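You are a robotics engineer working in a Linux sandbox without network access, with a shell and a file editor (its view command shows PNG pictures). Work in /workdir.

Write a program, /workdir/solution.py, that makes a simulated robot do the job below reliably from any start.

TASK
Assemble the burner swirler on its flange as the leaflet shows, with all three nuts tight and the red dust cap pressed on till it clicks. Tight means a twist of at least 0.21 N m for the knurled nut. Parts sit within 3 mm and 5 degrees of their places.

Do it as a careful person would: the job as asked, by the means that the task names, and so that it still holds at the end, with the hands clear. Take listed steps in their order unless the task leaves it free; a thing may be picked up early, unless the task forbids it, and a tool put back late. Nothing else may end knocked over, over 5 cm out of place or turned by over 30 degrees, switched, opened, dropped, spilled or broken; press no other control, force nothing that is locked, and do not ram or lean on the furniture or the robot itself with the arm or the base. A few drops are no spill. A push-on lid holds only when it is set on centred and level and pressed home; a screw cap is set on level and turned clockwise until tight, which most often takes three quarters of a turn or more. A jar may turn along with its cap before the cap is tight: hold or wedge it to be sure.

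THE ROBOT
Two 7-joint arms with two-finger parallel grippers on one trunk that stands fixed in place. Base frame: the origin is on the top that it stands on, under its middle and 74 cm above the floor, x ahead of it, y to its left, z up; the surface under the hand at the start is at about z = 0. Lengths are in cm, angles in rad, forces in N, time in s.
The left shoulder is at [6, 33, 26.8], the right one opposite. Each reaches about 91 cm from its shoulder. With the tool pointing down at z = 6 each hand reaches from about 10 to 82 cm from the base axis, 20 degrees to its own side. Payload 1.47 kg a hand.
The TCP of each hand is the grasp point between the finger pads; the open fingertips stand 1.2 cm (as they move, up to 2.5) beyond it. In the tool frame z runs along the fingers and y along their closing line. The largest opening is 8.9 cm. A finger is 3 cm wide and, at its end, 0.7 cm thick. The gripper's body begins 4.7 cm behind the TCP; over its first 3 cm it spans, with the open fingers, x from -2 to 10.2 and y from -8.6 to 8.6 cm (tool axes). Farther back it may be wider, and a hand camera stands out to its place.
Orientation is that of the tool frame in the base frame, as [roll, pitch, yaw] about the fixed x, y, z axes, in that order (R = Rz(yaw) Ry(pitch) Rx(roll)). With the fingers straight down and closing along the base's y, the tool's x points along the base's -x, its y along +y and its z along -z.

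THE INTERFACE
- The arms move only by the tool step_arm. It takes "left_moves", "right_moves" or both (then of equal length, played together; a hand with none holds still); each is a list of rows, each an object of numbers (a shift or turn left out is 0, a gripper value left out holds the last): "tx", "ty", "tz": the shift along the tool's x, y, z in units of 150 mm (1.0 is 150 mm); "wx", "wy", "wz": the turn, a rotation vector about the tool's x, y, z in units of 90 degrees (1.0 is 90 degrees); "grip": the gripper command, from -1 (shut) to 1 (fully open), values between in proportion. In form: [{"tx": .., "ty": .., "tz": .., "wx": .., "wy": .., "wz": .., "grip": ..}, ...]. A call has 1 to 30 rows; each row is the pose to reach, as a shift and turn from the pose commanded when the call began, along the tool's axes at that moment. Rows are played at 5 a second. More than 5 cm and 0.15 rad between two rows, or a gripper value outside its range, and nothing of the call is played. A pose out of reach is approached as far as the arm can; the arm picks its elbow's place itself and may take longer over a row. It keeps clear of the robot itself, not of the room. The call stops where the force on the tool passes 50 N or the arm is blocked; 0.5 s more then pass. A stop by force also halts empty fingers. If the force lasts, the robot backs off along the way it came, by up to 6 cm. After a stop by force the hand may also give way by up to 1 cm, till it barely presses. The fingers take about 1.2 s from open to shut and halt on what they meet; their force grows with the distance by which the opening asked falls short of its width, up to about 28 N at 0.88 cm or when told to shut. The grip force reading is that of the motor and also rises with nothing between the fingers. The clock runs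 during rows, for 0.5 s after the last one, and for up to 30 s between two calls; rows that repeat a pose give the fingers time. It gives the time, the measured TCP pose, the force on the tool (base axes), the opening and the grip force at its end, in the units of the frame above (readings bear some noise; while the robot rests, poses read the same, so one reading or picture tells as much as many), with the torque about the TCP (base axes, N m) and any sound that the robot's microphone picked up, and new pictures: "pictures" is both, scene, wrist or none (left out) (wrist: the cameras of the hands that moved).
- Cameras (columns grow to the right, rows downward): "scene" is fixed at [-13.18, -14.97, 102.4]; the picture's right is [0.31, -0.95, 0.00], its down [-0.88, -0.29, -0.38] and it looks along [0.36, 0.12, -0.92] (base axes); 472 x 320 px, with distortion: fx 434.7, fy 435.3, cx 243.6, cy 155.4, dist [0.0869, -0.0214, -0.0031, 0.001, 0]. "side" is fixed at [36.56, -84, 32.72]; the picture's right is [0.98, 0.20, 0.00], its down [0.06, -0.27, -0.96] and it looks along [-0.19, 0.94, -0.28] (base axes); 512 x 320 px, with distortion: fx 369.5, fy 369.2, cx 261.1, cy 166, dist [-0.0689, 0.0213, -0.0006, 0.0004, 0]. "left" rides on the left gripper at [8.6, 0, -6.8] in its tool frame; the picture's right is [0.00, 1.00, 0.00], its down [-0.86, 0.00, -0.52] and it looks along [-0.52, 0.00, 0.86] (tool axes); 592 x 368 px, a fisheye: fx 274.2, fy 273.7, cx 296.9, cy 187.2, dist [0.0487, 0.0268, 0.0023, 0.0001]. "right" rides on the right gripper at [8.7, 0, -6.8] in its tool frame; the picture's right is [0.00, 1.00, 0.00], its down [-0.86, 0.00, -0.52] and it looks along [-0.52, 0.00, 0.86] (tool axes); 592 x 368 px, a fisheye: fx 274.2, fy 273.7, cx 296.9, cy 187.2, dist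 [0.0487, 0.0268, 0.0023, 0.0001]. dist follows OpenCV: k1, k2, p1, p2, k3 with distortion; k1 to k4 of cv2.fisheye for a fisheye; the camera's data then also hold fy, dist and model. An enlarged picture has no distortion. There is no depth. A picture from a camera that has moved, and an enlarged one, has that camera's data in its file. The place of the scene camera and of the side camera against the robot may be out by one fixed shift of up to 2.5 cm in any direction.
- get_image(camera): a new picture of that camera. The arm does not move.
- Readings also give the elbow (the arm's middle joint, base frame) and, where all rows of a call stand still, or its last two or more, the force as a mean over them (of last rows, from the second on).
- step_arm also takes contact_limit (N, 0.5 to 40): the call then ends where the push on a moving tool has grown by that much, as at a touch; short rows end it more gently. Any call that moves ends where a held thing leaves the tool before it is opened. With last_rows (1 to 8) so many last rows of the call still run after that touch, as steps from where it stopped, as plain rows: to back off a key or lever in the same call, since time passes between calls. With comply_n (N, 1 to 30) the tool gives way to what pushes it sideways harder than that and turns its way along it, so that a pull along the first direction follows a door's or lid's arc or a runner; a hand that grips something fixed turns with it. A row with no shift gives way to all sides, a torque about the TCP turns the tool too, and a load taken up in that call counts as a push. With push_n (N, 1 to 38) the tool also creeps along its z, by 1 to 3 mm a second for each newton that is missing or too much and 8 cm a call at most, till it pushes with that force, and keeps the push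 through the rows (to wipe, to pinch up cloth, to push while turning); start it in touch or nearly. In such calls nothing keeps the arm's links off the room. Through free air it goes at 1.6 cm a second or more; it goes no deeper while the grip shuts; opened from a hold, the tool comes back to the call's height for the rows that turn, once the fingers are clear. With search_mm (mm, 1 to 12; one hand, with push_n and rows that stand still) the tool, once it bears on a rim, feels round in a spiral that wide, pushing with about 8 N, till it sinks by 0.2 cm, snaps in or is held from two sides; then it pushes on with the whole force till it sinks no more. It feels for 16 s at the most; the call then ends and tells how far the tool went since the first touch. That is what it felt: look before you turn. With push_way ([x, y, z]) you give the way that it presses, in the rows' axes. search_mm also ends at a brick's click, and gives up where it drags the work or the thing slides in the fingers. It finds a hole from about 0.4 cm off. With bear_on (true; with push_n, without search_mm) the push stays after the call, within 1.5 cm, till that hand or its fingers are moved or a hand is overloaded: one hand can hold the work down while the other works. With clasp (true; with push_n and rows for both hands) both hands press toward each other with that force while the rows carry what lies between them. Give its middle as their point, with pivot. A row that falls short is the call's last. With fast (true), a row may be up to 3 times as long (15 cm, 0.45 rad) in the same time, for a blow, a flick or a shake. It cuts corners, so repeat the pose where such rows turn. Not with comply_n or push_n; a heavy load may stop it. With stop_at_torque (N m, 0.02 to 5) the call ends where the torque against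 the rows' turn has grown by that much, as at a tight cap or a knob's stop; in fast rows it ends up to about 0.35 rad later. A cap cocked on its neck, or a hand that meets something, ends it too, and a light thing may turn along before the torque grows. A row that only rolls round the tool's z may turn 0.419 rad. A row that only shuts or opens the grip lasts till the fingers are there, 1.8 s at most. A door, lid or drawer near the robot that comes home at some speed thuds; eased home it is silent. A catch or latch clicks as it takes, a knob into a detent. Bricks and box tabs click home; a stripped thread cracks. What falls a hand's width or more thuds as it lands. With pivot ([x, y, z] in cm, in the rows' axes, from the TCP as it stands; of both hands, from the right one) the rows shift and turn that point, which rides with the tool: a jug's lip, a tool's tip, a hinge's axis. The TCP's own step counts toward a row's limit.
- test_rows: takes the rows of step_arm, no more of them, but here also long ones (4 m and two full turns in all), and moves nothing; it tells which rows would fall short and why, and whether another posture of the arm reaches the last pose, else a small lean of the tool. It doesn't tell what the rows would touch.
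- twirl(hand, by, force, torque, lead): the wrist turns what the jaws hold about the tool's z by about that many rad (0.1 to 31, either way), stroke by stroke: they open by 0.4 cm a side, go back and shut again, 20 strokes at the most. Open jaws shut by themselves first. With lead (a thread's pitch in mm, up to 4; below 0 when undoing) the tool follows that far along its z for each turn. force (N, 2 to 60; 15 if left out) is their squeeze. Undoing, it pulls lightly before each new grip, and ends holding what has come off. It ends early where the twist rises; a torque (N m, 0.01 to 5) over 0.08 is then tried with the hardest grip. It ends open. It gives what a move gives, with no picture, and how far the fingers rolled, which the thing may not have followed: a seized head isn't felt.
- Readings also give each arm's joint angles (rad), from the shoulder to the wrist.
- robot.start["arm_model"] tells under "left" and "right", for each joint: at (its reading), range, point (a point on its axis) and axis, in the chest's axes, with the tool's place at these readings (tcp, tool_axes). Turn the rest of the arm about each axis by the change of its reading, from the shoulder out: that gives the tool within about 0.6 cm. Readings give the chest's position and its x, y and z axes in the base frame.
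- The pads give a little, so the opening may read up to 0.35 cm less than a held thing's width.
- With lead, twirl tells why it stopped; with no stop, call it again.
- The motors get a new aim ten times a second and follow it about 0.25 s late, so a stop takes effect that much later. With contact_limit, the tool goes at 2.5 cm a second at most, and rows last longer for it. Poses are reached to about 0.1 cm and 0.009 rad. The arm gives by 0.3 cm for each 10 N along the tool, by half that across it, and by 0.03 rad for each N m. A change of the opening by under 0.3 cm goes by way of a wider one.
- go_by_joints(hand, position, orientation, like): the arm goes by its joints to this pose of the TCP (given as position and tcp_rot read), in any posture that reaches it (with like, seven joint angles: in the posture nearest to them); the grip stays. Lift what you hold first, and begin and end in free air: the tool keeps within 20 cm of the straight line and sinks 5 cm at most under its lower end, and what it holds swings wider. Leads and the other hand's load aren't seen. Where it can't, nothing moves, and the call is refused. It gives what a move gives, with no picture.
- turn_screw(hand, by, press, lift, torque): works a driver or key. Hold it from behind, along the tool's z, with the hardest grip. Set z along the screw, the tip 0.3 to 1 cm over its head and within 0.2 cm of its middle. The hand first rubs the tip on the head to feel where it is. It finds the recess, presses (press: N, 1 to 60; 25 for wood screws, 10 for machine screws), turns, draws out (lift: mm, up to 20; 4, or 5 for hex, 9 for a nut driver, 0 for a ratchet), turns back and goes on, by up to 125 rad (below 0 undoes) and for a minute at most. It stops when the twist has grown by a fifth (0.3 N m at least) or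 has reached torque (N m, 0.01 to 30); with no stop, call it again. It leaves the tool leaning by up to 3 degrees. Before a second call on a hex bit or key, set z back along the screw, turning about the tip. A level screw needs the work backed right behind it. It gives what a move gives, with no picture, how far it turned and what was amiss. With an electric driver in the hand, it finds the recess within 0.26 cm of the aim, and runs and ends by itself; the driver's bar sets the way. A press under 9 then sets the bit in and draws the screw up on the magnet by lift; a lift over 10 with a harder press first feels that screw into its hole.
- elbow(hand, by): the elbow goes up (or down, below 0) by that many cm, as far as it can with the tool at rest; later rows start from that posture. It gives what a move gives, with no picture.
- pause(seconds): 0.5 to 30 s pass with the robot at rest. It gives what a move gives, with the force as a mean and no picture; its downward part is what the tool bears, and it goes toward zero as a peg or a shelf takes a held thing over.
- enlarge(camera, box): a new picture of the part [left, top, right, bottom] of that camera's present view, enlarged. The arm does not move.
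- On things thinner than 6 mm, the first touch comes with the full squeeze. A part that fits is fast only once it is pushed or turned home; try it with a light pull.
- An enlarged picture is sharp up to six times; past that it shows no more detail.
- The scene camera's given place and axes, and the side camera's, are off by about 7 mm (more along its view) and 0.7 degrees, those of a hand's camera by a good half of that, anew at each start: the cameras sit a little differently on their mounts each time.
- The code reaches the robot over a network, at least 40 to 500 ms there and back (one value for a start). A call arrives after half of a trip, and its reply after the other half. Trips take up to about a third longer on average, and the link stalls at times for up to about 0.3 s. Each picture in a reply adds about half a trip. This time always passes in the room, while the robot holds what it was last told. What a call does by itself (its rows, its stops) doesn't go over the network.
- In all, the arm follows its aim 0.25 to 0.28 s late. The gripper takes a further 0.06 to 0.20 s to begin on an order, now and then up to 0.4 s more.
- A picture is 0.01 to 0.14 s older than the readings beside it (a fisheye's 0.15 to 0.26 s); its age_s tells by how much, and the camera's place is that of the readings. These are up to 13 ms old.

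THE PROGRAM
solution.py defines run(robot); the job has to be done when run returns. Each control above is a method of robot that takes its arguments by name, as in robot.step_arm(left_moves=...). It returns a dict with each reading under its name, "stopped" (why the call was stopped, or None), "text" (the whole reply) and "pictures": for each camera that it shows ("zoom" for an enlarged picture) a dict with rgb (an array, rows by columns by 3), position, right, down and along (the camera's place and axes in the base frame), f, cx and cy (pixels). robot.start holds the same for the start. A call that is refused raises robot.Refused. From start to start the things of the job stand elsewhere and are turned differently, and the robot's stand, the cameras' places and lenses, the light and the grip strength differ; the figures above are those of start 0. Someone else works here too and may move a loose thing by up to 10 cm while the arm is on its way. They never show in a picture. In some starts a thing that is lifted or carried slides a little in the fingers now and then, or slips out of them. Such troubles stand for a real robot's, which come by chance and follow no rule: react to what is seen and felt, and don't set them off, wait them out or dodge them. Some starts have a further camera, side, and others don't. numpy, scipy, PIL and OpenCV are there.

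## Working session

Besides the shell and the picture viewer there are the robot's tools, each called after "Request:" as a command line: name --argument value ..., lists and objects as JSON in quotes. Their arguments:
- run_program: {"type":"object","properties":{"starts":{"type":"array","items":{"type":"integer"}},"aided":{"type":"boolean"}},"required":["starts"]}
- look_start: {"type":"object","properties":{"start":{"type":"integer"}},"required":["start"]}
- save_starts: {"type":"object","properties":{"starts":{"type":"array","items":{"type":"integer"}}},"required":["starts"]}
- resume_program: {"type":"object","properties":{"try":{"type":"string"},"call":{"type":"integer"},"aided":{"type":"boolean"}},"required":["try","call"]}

Start 0 reads:
clock: 0.0
left_position: [36.52, 14.15, 33.0]
left_tcp_rot: [3.142, 0.0, -3.142]
left_force: [-0.5, -0.6, -0.7]
left_moment: [-0.02, -0.02, 0.02]
left_opening: 8.89
left_finger_force: 0.1
left_joint angles: [1.072, -0.454, -0.408, 2.143, -0.176, 1.421, -2.416]
left_elbow: [3.64, 41.27, 55.24]
right_position: [42.46, -18.43, 26.13]
right_tcp_rot: [3.141, 0.0, 3.141]
right_force: [0.8, 0.3, -0.1]
right_moment: [0.03, -0.01, 0.0]
right_opening: 8.9
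right_finger_force: 0.0
right_joint angles: [1.424, -0.478, -0.89, 2.217, -0.384, 1.262, -2.426]
right_elbow: [8.49, -44.03, 54.21]
chest position: [0.0, -0.01, 26.8]
chest axes: [[1.0, -0.0004, 0.0], [0.0004, 1.0, 0.0], [0.0, 0.0, 1.0]]
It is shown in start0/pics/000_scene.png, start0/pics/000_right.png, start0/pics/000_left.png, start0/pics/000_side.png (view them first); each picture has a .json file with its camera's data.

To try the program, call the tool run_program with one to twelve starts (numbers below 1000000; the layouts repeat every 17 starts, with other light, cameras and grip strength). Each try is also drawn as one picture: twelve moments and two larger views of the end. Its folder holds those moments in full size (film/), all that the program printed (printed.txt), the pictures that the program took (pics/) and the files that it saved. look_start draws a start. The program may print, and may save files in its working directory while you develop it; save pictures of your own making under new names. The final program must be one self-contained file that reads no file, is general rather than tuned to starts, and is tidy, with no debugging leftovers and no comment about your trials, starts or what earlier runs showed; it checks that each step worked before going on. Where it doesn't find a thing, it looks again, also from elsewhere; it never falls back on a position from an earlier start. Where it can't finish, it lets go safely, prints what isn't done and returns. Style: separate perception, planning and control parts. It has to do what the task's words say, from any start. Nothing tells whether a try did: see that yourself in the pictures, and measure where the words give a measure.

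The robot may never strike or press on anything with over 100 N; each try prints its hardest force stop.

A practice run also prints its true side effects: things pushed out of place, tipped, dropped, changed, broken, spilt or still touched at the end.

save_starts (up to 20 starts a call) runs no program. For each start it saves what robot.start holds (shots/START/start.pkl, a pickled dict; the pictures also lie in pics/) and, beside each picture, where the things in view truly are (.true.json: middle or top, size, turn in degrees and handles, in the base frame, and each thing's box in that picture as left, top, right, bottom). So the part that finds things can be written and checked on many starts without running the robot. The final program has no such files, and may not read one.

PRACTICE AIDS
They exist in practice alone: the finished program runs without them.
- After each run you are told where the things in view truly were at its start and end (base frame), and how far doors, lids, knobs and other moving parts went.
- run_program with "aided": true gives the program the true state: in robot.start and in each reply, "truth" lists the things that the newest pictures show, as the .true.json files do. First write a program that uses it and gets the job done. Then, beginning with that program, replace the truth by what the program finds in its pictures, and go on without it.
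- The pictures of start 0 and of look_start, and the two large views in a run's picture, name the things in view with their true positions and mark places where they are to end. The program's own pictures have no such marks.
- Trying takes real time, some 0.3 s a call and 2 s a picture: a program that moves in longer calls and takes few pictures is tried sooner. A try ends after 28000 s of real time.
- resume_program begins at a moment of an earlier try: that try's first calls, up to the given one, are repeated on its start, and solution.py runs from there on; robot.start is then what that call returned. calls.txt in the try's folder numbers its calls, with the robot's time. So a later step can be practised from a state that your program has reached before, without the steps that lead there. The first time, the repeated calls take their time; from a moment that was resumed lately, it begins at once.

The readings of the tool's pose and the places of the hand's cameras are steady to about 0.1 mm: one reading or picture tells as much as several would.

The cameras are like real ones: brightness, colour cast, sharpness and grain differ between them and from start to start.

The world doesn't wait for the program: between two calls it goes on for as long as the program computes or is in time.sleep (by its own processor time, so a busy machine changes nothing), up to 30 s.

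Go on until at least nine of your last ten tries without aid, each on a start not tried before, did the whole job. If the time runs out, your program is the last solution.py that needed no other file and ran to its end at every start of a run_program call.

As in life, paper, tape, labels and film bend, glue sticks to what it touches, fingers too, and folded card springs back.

```bash
cd /workdir; ls -laR . | head -50; cat start0/pics/*.json; nproc; free -g; python3 -V
```

```text
.:
total 16
drwxr-xr-x  4 agent agent 4096 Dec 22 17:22 .
drwxr-xr-x 22 root  root  4096 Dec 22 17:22 ..
drwxr-xr-x  2 agent agent 4096 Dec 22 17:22 pics
drwxr-xr-x  3 agent agent 4096 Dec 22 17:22 start0

./pics:
total 8
drwxr-xr-x 2 agent agent 4096 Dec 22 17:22 .
drwxr-xr-x 4 agent agent 4096 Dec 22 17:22 ..

./start0:
total 12
drwxr-xr-x 3 agent agent 4096 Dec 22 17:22 .
drwxr-xr-x 4 agent agent 4096 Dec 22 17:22 ..
drwxr-xr-x 2 agent agent 4096 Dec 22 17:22 pics

./start0/pics:
total 1012
drwxr-xr-x 2 agent agent   4096 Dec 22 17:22 .
drwxr-xr-x 3 agent agent   4096 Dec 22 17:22 ..
-rw-r--r-- 1 agent agent    266 Jan  1  1970 000_left.json
-rw-r--r-- 1 agent agent 298434 Jan  1  1970 000_left.png
-rw-r--r-- 1 agent agent    267 Jan  1  1970 000_right.json
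-rw-r--r-- 1 agent agent 270891 Jan  1  1970 000_right.png
-rw-r--r-- 1 agent agent    274 Jan  1  1970 000_scene.json
-rw-r--r-- 1 agent agent 217960 Jan  1  1970 000_scene.png
-rw-r--r-- 1 agent agent    272 Jan  1  1970 000_side.json
-rw-r--r-- 1 agent agent 216939 Jan  1  1970 000_side.png
{"position": [27.83, 14.11, 39.84], "right": [0.001, 1.0, 0.0002], "down": [0.8563, -0.001, 0.5166], "along": [0.5166, -0.0003, -0.8563], "f": 274.2, "cx": 296.9, "cy": 187.2, "fy": 273.7, "dist": [0.0487, 0.0268, 0.0023, 0.0001], "model": "fisheye", "age_s": 0.231}{"position": [33.83, -18.58, 32.84], "right": [0.0007, 1.0, -0.0], "down": [0.8562, -0.0006, 0.5166], "along": [0.5166, -0.0003, -0.8562], "f": 274.2, "cx": 296.9, "cy": 187.2, "fy": 273.7, "dist": [0.0487, 0.0268, 0.0023, 0.0001], "model": "fisheye", "age_s": 0.222}{"position": [-13.18, -14.97, 102.4], "right": [0.3146, -0.9492, 0.0], "down": [-0.8777, -0.2908, -0.381], "along": [0.3616, 0.1198, -0.9246], "f": 434.7, "cx": 243.6, "cy": 155.4, "fy": 435.3, "dist": [0.0869, -0.0214, -0.0031, 0.001, 0], "model": "radial", "age_s": 0.107}{"position": [36.56, -84.0, 32.72], "right": [0.9799, 0.1996, 0.0], "down": [0.056, -0.2749, -0.9598], "along": [-0.1916, 0.9405, -0.2806], "f": 369.5, "cx": 261.1, "cy": 166.0, "fy": 369.2, "dist": [-0.0689, 0.0213, -0.0006, 0.0004, 0], "model": "radial", "age_s": 0.073}2
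               total        used        free      shared  buff/cache   available
Mem:               3           0           3           0           0           3
Swap:              0           0           0
Python 3.13.15
```

View /workdir/start0/pics/000_scene.png

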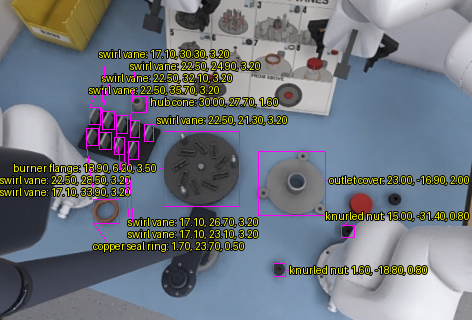

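View /workdir/start0/pics/000_right.png

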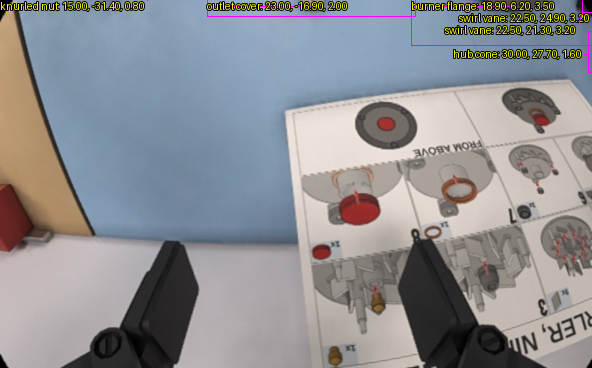

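View /workdir/start0/pics/000_left.png

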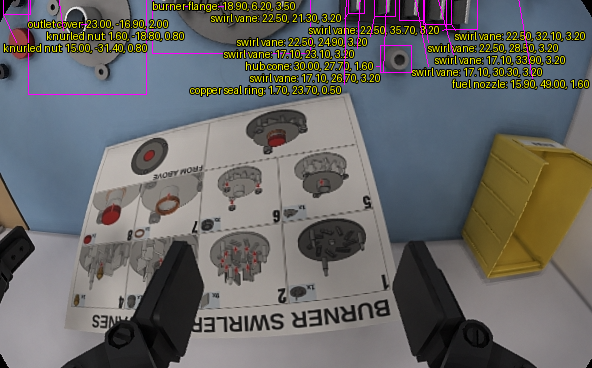

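View /workdir/start0/pics/000_side.png

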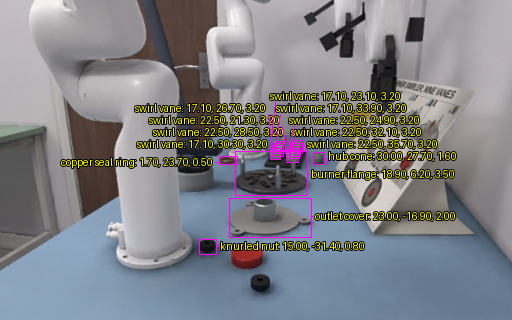

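Request:
save_starts --starts '[0,1,2,3,4,5,6,7,8,9,10,11,12,13,14,15,16]'

```text
shots/0: start.pkl, pics/000_scene.true.json, pics/000_right.true.json, pics/000_left.true.json, pics/000_side.true.json
shots/1: start.pkl, pics/000_scene.true.json, pics/000_right.true.json, pics/000_left.true.json, pics/000_side.true.json
shots/2: start.pkl, pics/000_scene.true.json, pics/000_right.true.json, pics/000_left.true.json, pics/000_side.true.json
shots/3: start.pkl, pics/000_scene.true.json, pics/000_right.true.json, pics/000_left.true.json, pics/000_side.true.json
shots/4: start.pkl, pics/000_scene.true.json, pics/000_right.true.json, pics/000_left.true.json, pics/000_side.true.json
shots/5: start.pkl, pics/000_scene.true.json, pics/000_right.true.json, pics/000_left.true.json, pics/000_side.true.json
shots/6: start.pkl, pics/000_scene.true.json, pics/000_right.true.json, pics/000_left.true.json, pics/000_side.true.json
shots/7: start.pkl, pics/000_scene.true.json, pics/000_right.true.json, pics/000_left.true.json, pics/000_side.true.json
shots/8: start.pkl, pics/000_scene.true.json, pics/000_right.true.json, pics/000_left.true.json, pics/000_side.true.json
shots/9: start.pkl, pics/000_scene.true.json, pics/000_right.true.json, pics/000_left.true.json, pics/000_side.true.json
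shots/10: start.pkl, pics/000_scene.true.json, pics/000_right.true.json, pics/000_left.true.json, pics/000_side.true.json
shots/11: start.pkl, pics/000_scene.true.json, pics/000_right.true.json, pics/000_left.true.json, pics/000_side.true.json
shots/12: start.pkl, pics/000_scene.true.json, pics/000_right.true.json, pics/000_left.true.json, pics/000_side.true.json
shots/13: start.pkl, pics/000_scene.true.json, pics/000_right.true.json, pics/000_left.true.json, pics/000_side.true.json
shots/14: start.pkl, pics/000_scene.true.json, pics/000_right.true.json, pics/000_left.true.json, pics/000_side.true.json
shots/15: start.pkl, pics/000_scene.true.json, pics/000_right.true.json, pics/000_left.true.json, pics/000_side.true.json
shots/16: start.pkl, pics/000_scene.true.json, pics/000_right.true.json, pics/000_left.true.json, pics/000_side.true.json
```

```bash
cd /workdir; ls shots/0 shots/0/pics; cat shots/0/pics/000_scene.true.json; python3 -c "
import pickle
s=pickle.load(open('shots/0/start.pkl','rb'))
for k,v in s.items():
    if k=='pictures':
        for c,p in v.items(): print(c,{a:(b if a!='rgb' else b.shape) for a,b in p.items()})
    else: print(k,repr(v))
"; pip list 2>/dev/null
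```

```text
shots/0:
pics
start.pkl

shots/0/pics:
000_left.json
000_left.png
000_left.true.json
000_right.json
000_right.png
000_right.true.json
000_scene.json
000_scene.png
000_scene.true.json
000_side.json
000_side.png
000_side.true.json
{"time_s": 0.0, "things": [{"name": "burner flange", "centre": [18.9, 6.2, 3.5], "size": [18.8, 18.8, 7.0], "yaw": 82.0, "tilt": 0, "foot_top_z": [0.0, 7.0], "box": [163, 131, 239, 206]}, {"name": "swirl vane", "centre": [22.5, 35.7, 3.2], "size": [3.2, 0.5, 4.0], "yaw": 0.0, "tilt": 0, "foot_top_z": [1.2, 5.2], "box": [89, 107, 100, 124]}, {"name": "swirl vane", "centre": [22.5, 32.1, 3.2], "size": [3.2, 0.5, 4.0], "yaw": 0.0, "tilt": 0, "foot_top_z": [1.2, 5.2], "box": [102, 111, 114, 129]}, {"name": "swirl vane", "centre": [22.5, 28.5, 3.2], "size": [3.2, 0.5, 4.0], "yaw": 0.0, "tilt": 0, "foot_top_z": [1.2, 5.2], "box": [116, 115, 127, 133]}, {"name": "swirl vane", "centre": [22.5, 24.9, 3.2], "size": [3.2, 0.5, 4.0], "yaw": 0.0, "tilt": 0, "foot_top_z": [1.2, 5.2], "box": [130, 120, 139, 137]}, {"name": "swirl vane", "centre": [22.5, 21.3, 3.2], "size": [3.2, 0.5, 4.0], "yaw": 0.0, "tilt": 0, "foot_top_z": [1.2, 5.2], "box": [144, 124, 153, 141]}, {"name": "swirl vane", "centre": [17.1, 33.9, 3.2], "size": [3.2, 0.5, 4.0], "yaw": 0.0, "tilt": 0, "foot_top_z": [1.2, 5.2], "box": [86, 128, 98, 145]}, {"name": "swirl vane", "centre": [17.1, 30.3, 3.2], "size": [3.2, 0.5, 4.0], "yaw": 0.0, "tilt": 0, "foot_top_z": [1.2, 5.2], "box": [99, 132, 111, 149]}, {"name": "swirl vane", "centre": [17.1, 26.7, 3.2], "size": [3.2, 0.5, 4.0], "yaw": 0.0, "tilt": 0, "foot_top_z": [1.2, 5.2], "box": [114, 137, 124, 154]}, {"name": "swirl vane", "centre": [17.1, 23.1, 3.2], "size": [3.2, 0.5, 4.0], "yaw": 0.0, "tilt": 0, "foot_top_z": [1.2, 5.2], "box":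 [128, 141, 138, 159]}, {"name": "hub cone", "centre": [30.0, 27.7, 1.6], "size": [3.4, 3.4, 3.2], "yaw": -17.0, "tilt": 0, "foot_top_z": [0.0, 3.2], "box": [131, 96, 146, 112]}, {"name": "fuel nozzle", "centre": [15.9, 49.0, 1.6], "size": [2.0, 2.0, 3.2], "yaw": -150.0, "tilt": 0, "foot_top_z": [0.0, 3.2]}, {"name": "outlet cover", "centre": [23.0, -16.9, 2.0], "size": [16.5, 16.4, 4.0], "yaw": -88.0, "tilt": 0, "foot_top_z": [0.0, 4.0], "box": [258, 151, 325, 215]}, {"name": "copper seal ring", "centre": [1.7, 23.7, 0.5], "size": [5.6, 5.6, 0.9], "yaw": -18.0, "tilt": 0, "foot_top_z": [0.0, 0.9], "box": [93, 199, 119, 223]}, {"name": "knurled nut", "centre": [1.6, -18.8, 0.8], "size": [2.8, 2.8, 1.6], "yaw": 71.0, "tilt": 0, "foot_top_z": [0.0, 1.6], "box": [273, 263, 285, 276]}, {"name": "knurled nut", "centre": [15.0, -31.4, 0.8], "size": [2.8, 2.8, 1.6], "yaw": 96.0, "tilt": 0, "foot_top_z": [0.0, 1.6], "box": [341, 225, 354, 237]}]}stopped None
text 'clock: 0.0\nleft_position: [36.52, 14.15, 33.0]\nleft_tcp_rot: [3.142, 0.0, -3.142]\nleft_force: [-0.5, -0.6, -0.7]\nleft_moment: [-0.02, -0.02, 0.02]\nleft_opening: 8.89\nleft_finger_force: 0.1\nleft_joint angles: [1.072, -0.454, -0.408, 2.143, -0.176, 1.421, -2.416]\nleft_elbow: [3.64, 41.27, 55.24]\nright_position: [42.46, -18.43, 26.13]\nright_tcp_rot: [3.141, 0.0, 3.141]\nright_force: [0.8, 0.3, -0.1]\nright_moment: [0.03, -0.01, 0.0]\nright_opening: 8.9\nright_finger_force: 0.0\nright_joint angles: [1.424, -0.478, -0.89, 2.217, -0.384, 1.262, -2.426]\nright_elbow: [8.49, -44.03, 54.21]\nchest position: [0.0, -0.01, 26.8]\nchest axes: [[1.0, -0.0004, 0.0], [0.0004, 1.0, 0.0], [0.0, 0.0, 1.0]]'
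clock 0.0
left_position [36.52, 14.15, 33.0]
left_tcp_rot [3.142, 0.0, -3.142]
left_force [-0.5, -0.6, -0.7]
left_moment [-0.02, -0.02, 0.02]
left_opening 8.89
left_finger_force 0.1
left_joint angles [1.072, -0.454, -0.408, 2.143, -0.176, 1.421, -2.416]
left_elbow [3.64, 41.27, 55.24]
right_position [42.46, -18.43, 26.13]
right_tcp_rot [3.141, 0.0, 3.141]
right_force [0.8, 0.3, -0.1]
right_moment [0.03, -0.01, 0.0]
right_opening 8.9
right_finger_force 0.0
right_joint angles [1.424, -0.478, -0.89, 2.217, -0.384, 1.262, -2.426]
right_elbow [8.49, -44.03, 54.21]
chest position [0.0, -0.01, 26.8]
chest axes [[1.0, -0.0004, 0.0], [0.0004, 1.0, 0.0], [0.0, 0.0, 1.0]]
scene {'position': array([-13.18, -14.97, 102.4 ]), 'right': array([ 0.3146, -0.9492,  0.    ]), 'down': array([-0.8777, -0.2908, -0.381 ]), 'along': array([ 0.3616,  0.1198, -0.9246]), 'f': 434.7, 'cx': 243.6, 'cy': 155.4, 'fy': 435.3, 'dist': array([ 0.0869, -0.0214, -0.0031,  0.001 ,  0.    ]), 'model': 'radial', 'age_s': 0.107, 'rgb': (320, 472, 3)}
right {'position': array([ 33.83, -18.58,  32.84]), 'right': array([ 7.e-04,  1.e+00, -0.e+00]), 'down': array([ 8.562e-01, -6.000e-04,  5.166e-01]), 'along': array([ 5.166e-01, -3.000e-04, -8.562e-01]), 'f': 274.2, 'cx': 296.9, 'cy': 187.2, 'fy': 273.7, 'dist': array([0.0487, 0.0268, 0.0023, 0.0001]), 'model': 'fisheye', 'age_s': 0.222, 'rgb': (368, 592, 3)}
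left {'position': array([27.83, 14.11, 39.84]), 'right': array([1.e-03, 1.e+00, 2.e-04]), 'down': array([ 0.8563, -0.001 ,  0.5166]), 'along': array([ 5.166e-01, -3.000e-04, -8.563e-01]), 'f': 274.2, 'cx': 296.9, 'cy': 187.2, 'fy': 273.7, 'dist': array([0.0487, 0.0268, 0.0023, 0.0001]), 'model': 'fisheye', 'age_s': 0.231, 'rgb': (368, 592, 3)}
side {'position': array([ 36.56, -84.  ,  32.72]), 'right': array([0.9799, 0.1996, 0.    ]), 'down': array([ 0.056 , -0.2749, -0.9598]), 'along': array([-0.1916,  0.9405, -0.2806]), 'f': 369.5, 'cx': 261.1, 'cy': 166.0, 'fy': 369.2, 'dist': array([-0.0689,  0.0213, -0.0006,  0.0004,  0.    ]), 'model': 'radial', 'age_s': 0.073, 'rgb': (320, 512, 3)}
arm_model {'left': {'at': [1.07146, -0.45309, -0.40858, 2.14361, -0.1768, 1.42052, -2.41519], 'range': [[-3.05433, 3.05433], [-2.02458, 2.05949], [-3.05433, 3.05433], [-0.05236, 3.15905], [-3.05433, 3.05433], [-1.65806, 3.10669], [-3.05433, 3.05433]], 'point': [[6.0, 33.0, 0.0], [6.0, 33.0, 0.0], [-0.14, 44.26, 26.35], [3.76, 41.46, 28.46], [30.83, 19.21, 30.87], [30.83, 19.21, 30.87], [36.51, 14.16, 21.17]], 'axis': [[0.0, 0.0, -1.0], [0.8779, 0.4789, 0.0], [0.2097, -0.3843, -0.8991], [0.6345, 0.7531, -0.174], [-0.7389, 0.657, 0.1496], [0.6645, 0.7473, 0.0], [-0.0001, 0.0001, 1.0]], 'slides': [False, False, False, False, False, False, False], 'tcp': [36.51, 14.16, 6.19], 'tool_axes': [[-1.0, 0.0004, -0.0001], [0.0004, 1.0, -0.0001], [0.0001, -0.0001, -1.0]]}, 'right': {'at': [1.42436, -0.47735, -0.89047, 2.21587, -0.3845, 1.26257, -2.42671], 'range': [[-3.05433, 3.05433], [-2.02458, 2.05949], [-3.05433, 3.05433], [-0.05236, 3.15905], [-3.05433, 3.05433], [-1.65806, 3.10669], [-3.05433, 3.05433]], 'point': [[6.0, -33.0, 0.0], [6.0, -33.0, 0.0], [4.04, -46.32, 26.03], [8.5, -44.01, 27.55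], [36.71, -23.39, 24.01], [36.71, -23.39, 24.01], [42.45, -18.42, 14.31]], 'axis': [[0.0, 0.0, 1.0], [-0.9893, 0.1458, 0.0], [-0.067, -0.4545, 0.8882], [-0.5216, 0.7749, 0.3572], [0.7199, 0.6243, -0.3032], [-0.6553, 0.7554, -0.0003], [0.0003, -0.0002, -1.0]], 'slides': [False, False, False, False, False, False, False], 'tcp': [42.46, -18.42, -0.67], 'tool_axes': [[-1.0, 0.0003, -0.0003], [0.0003, 1.0, -0.0002], [0.0003, -0.0002, -1.0]]}}
```

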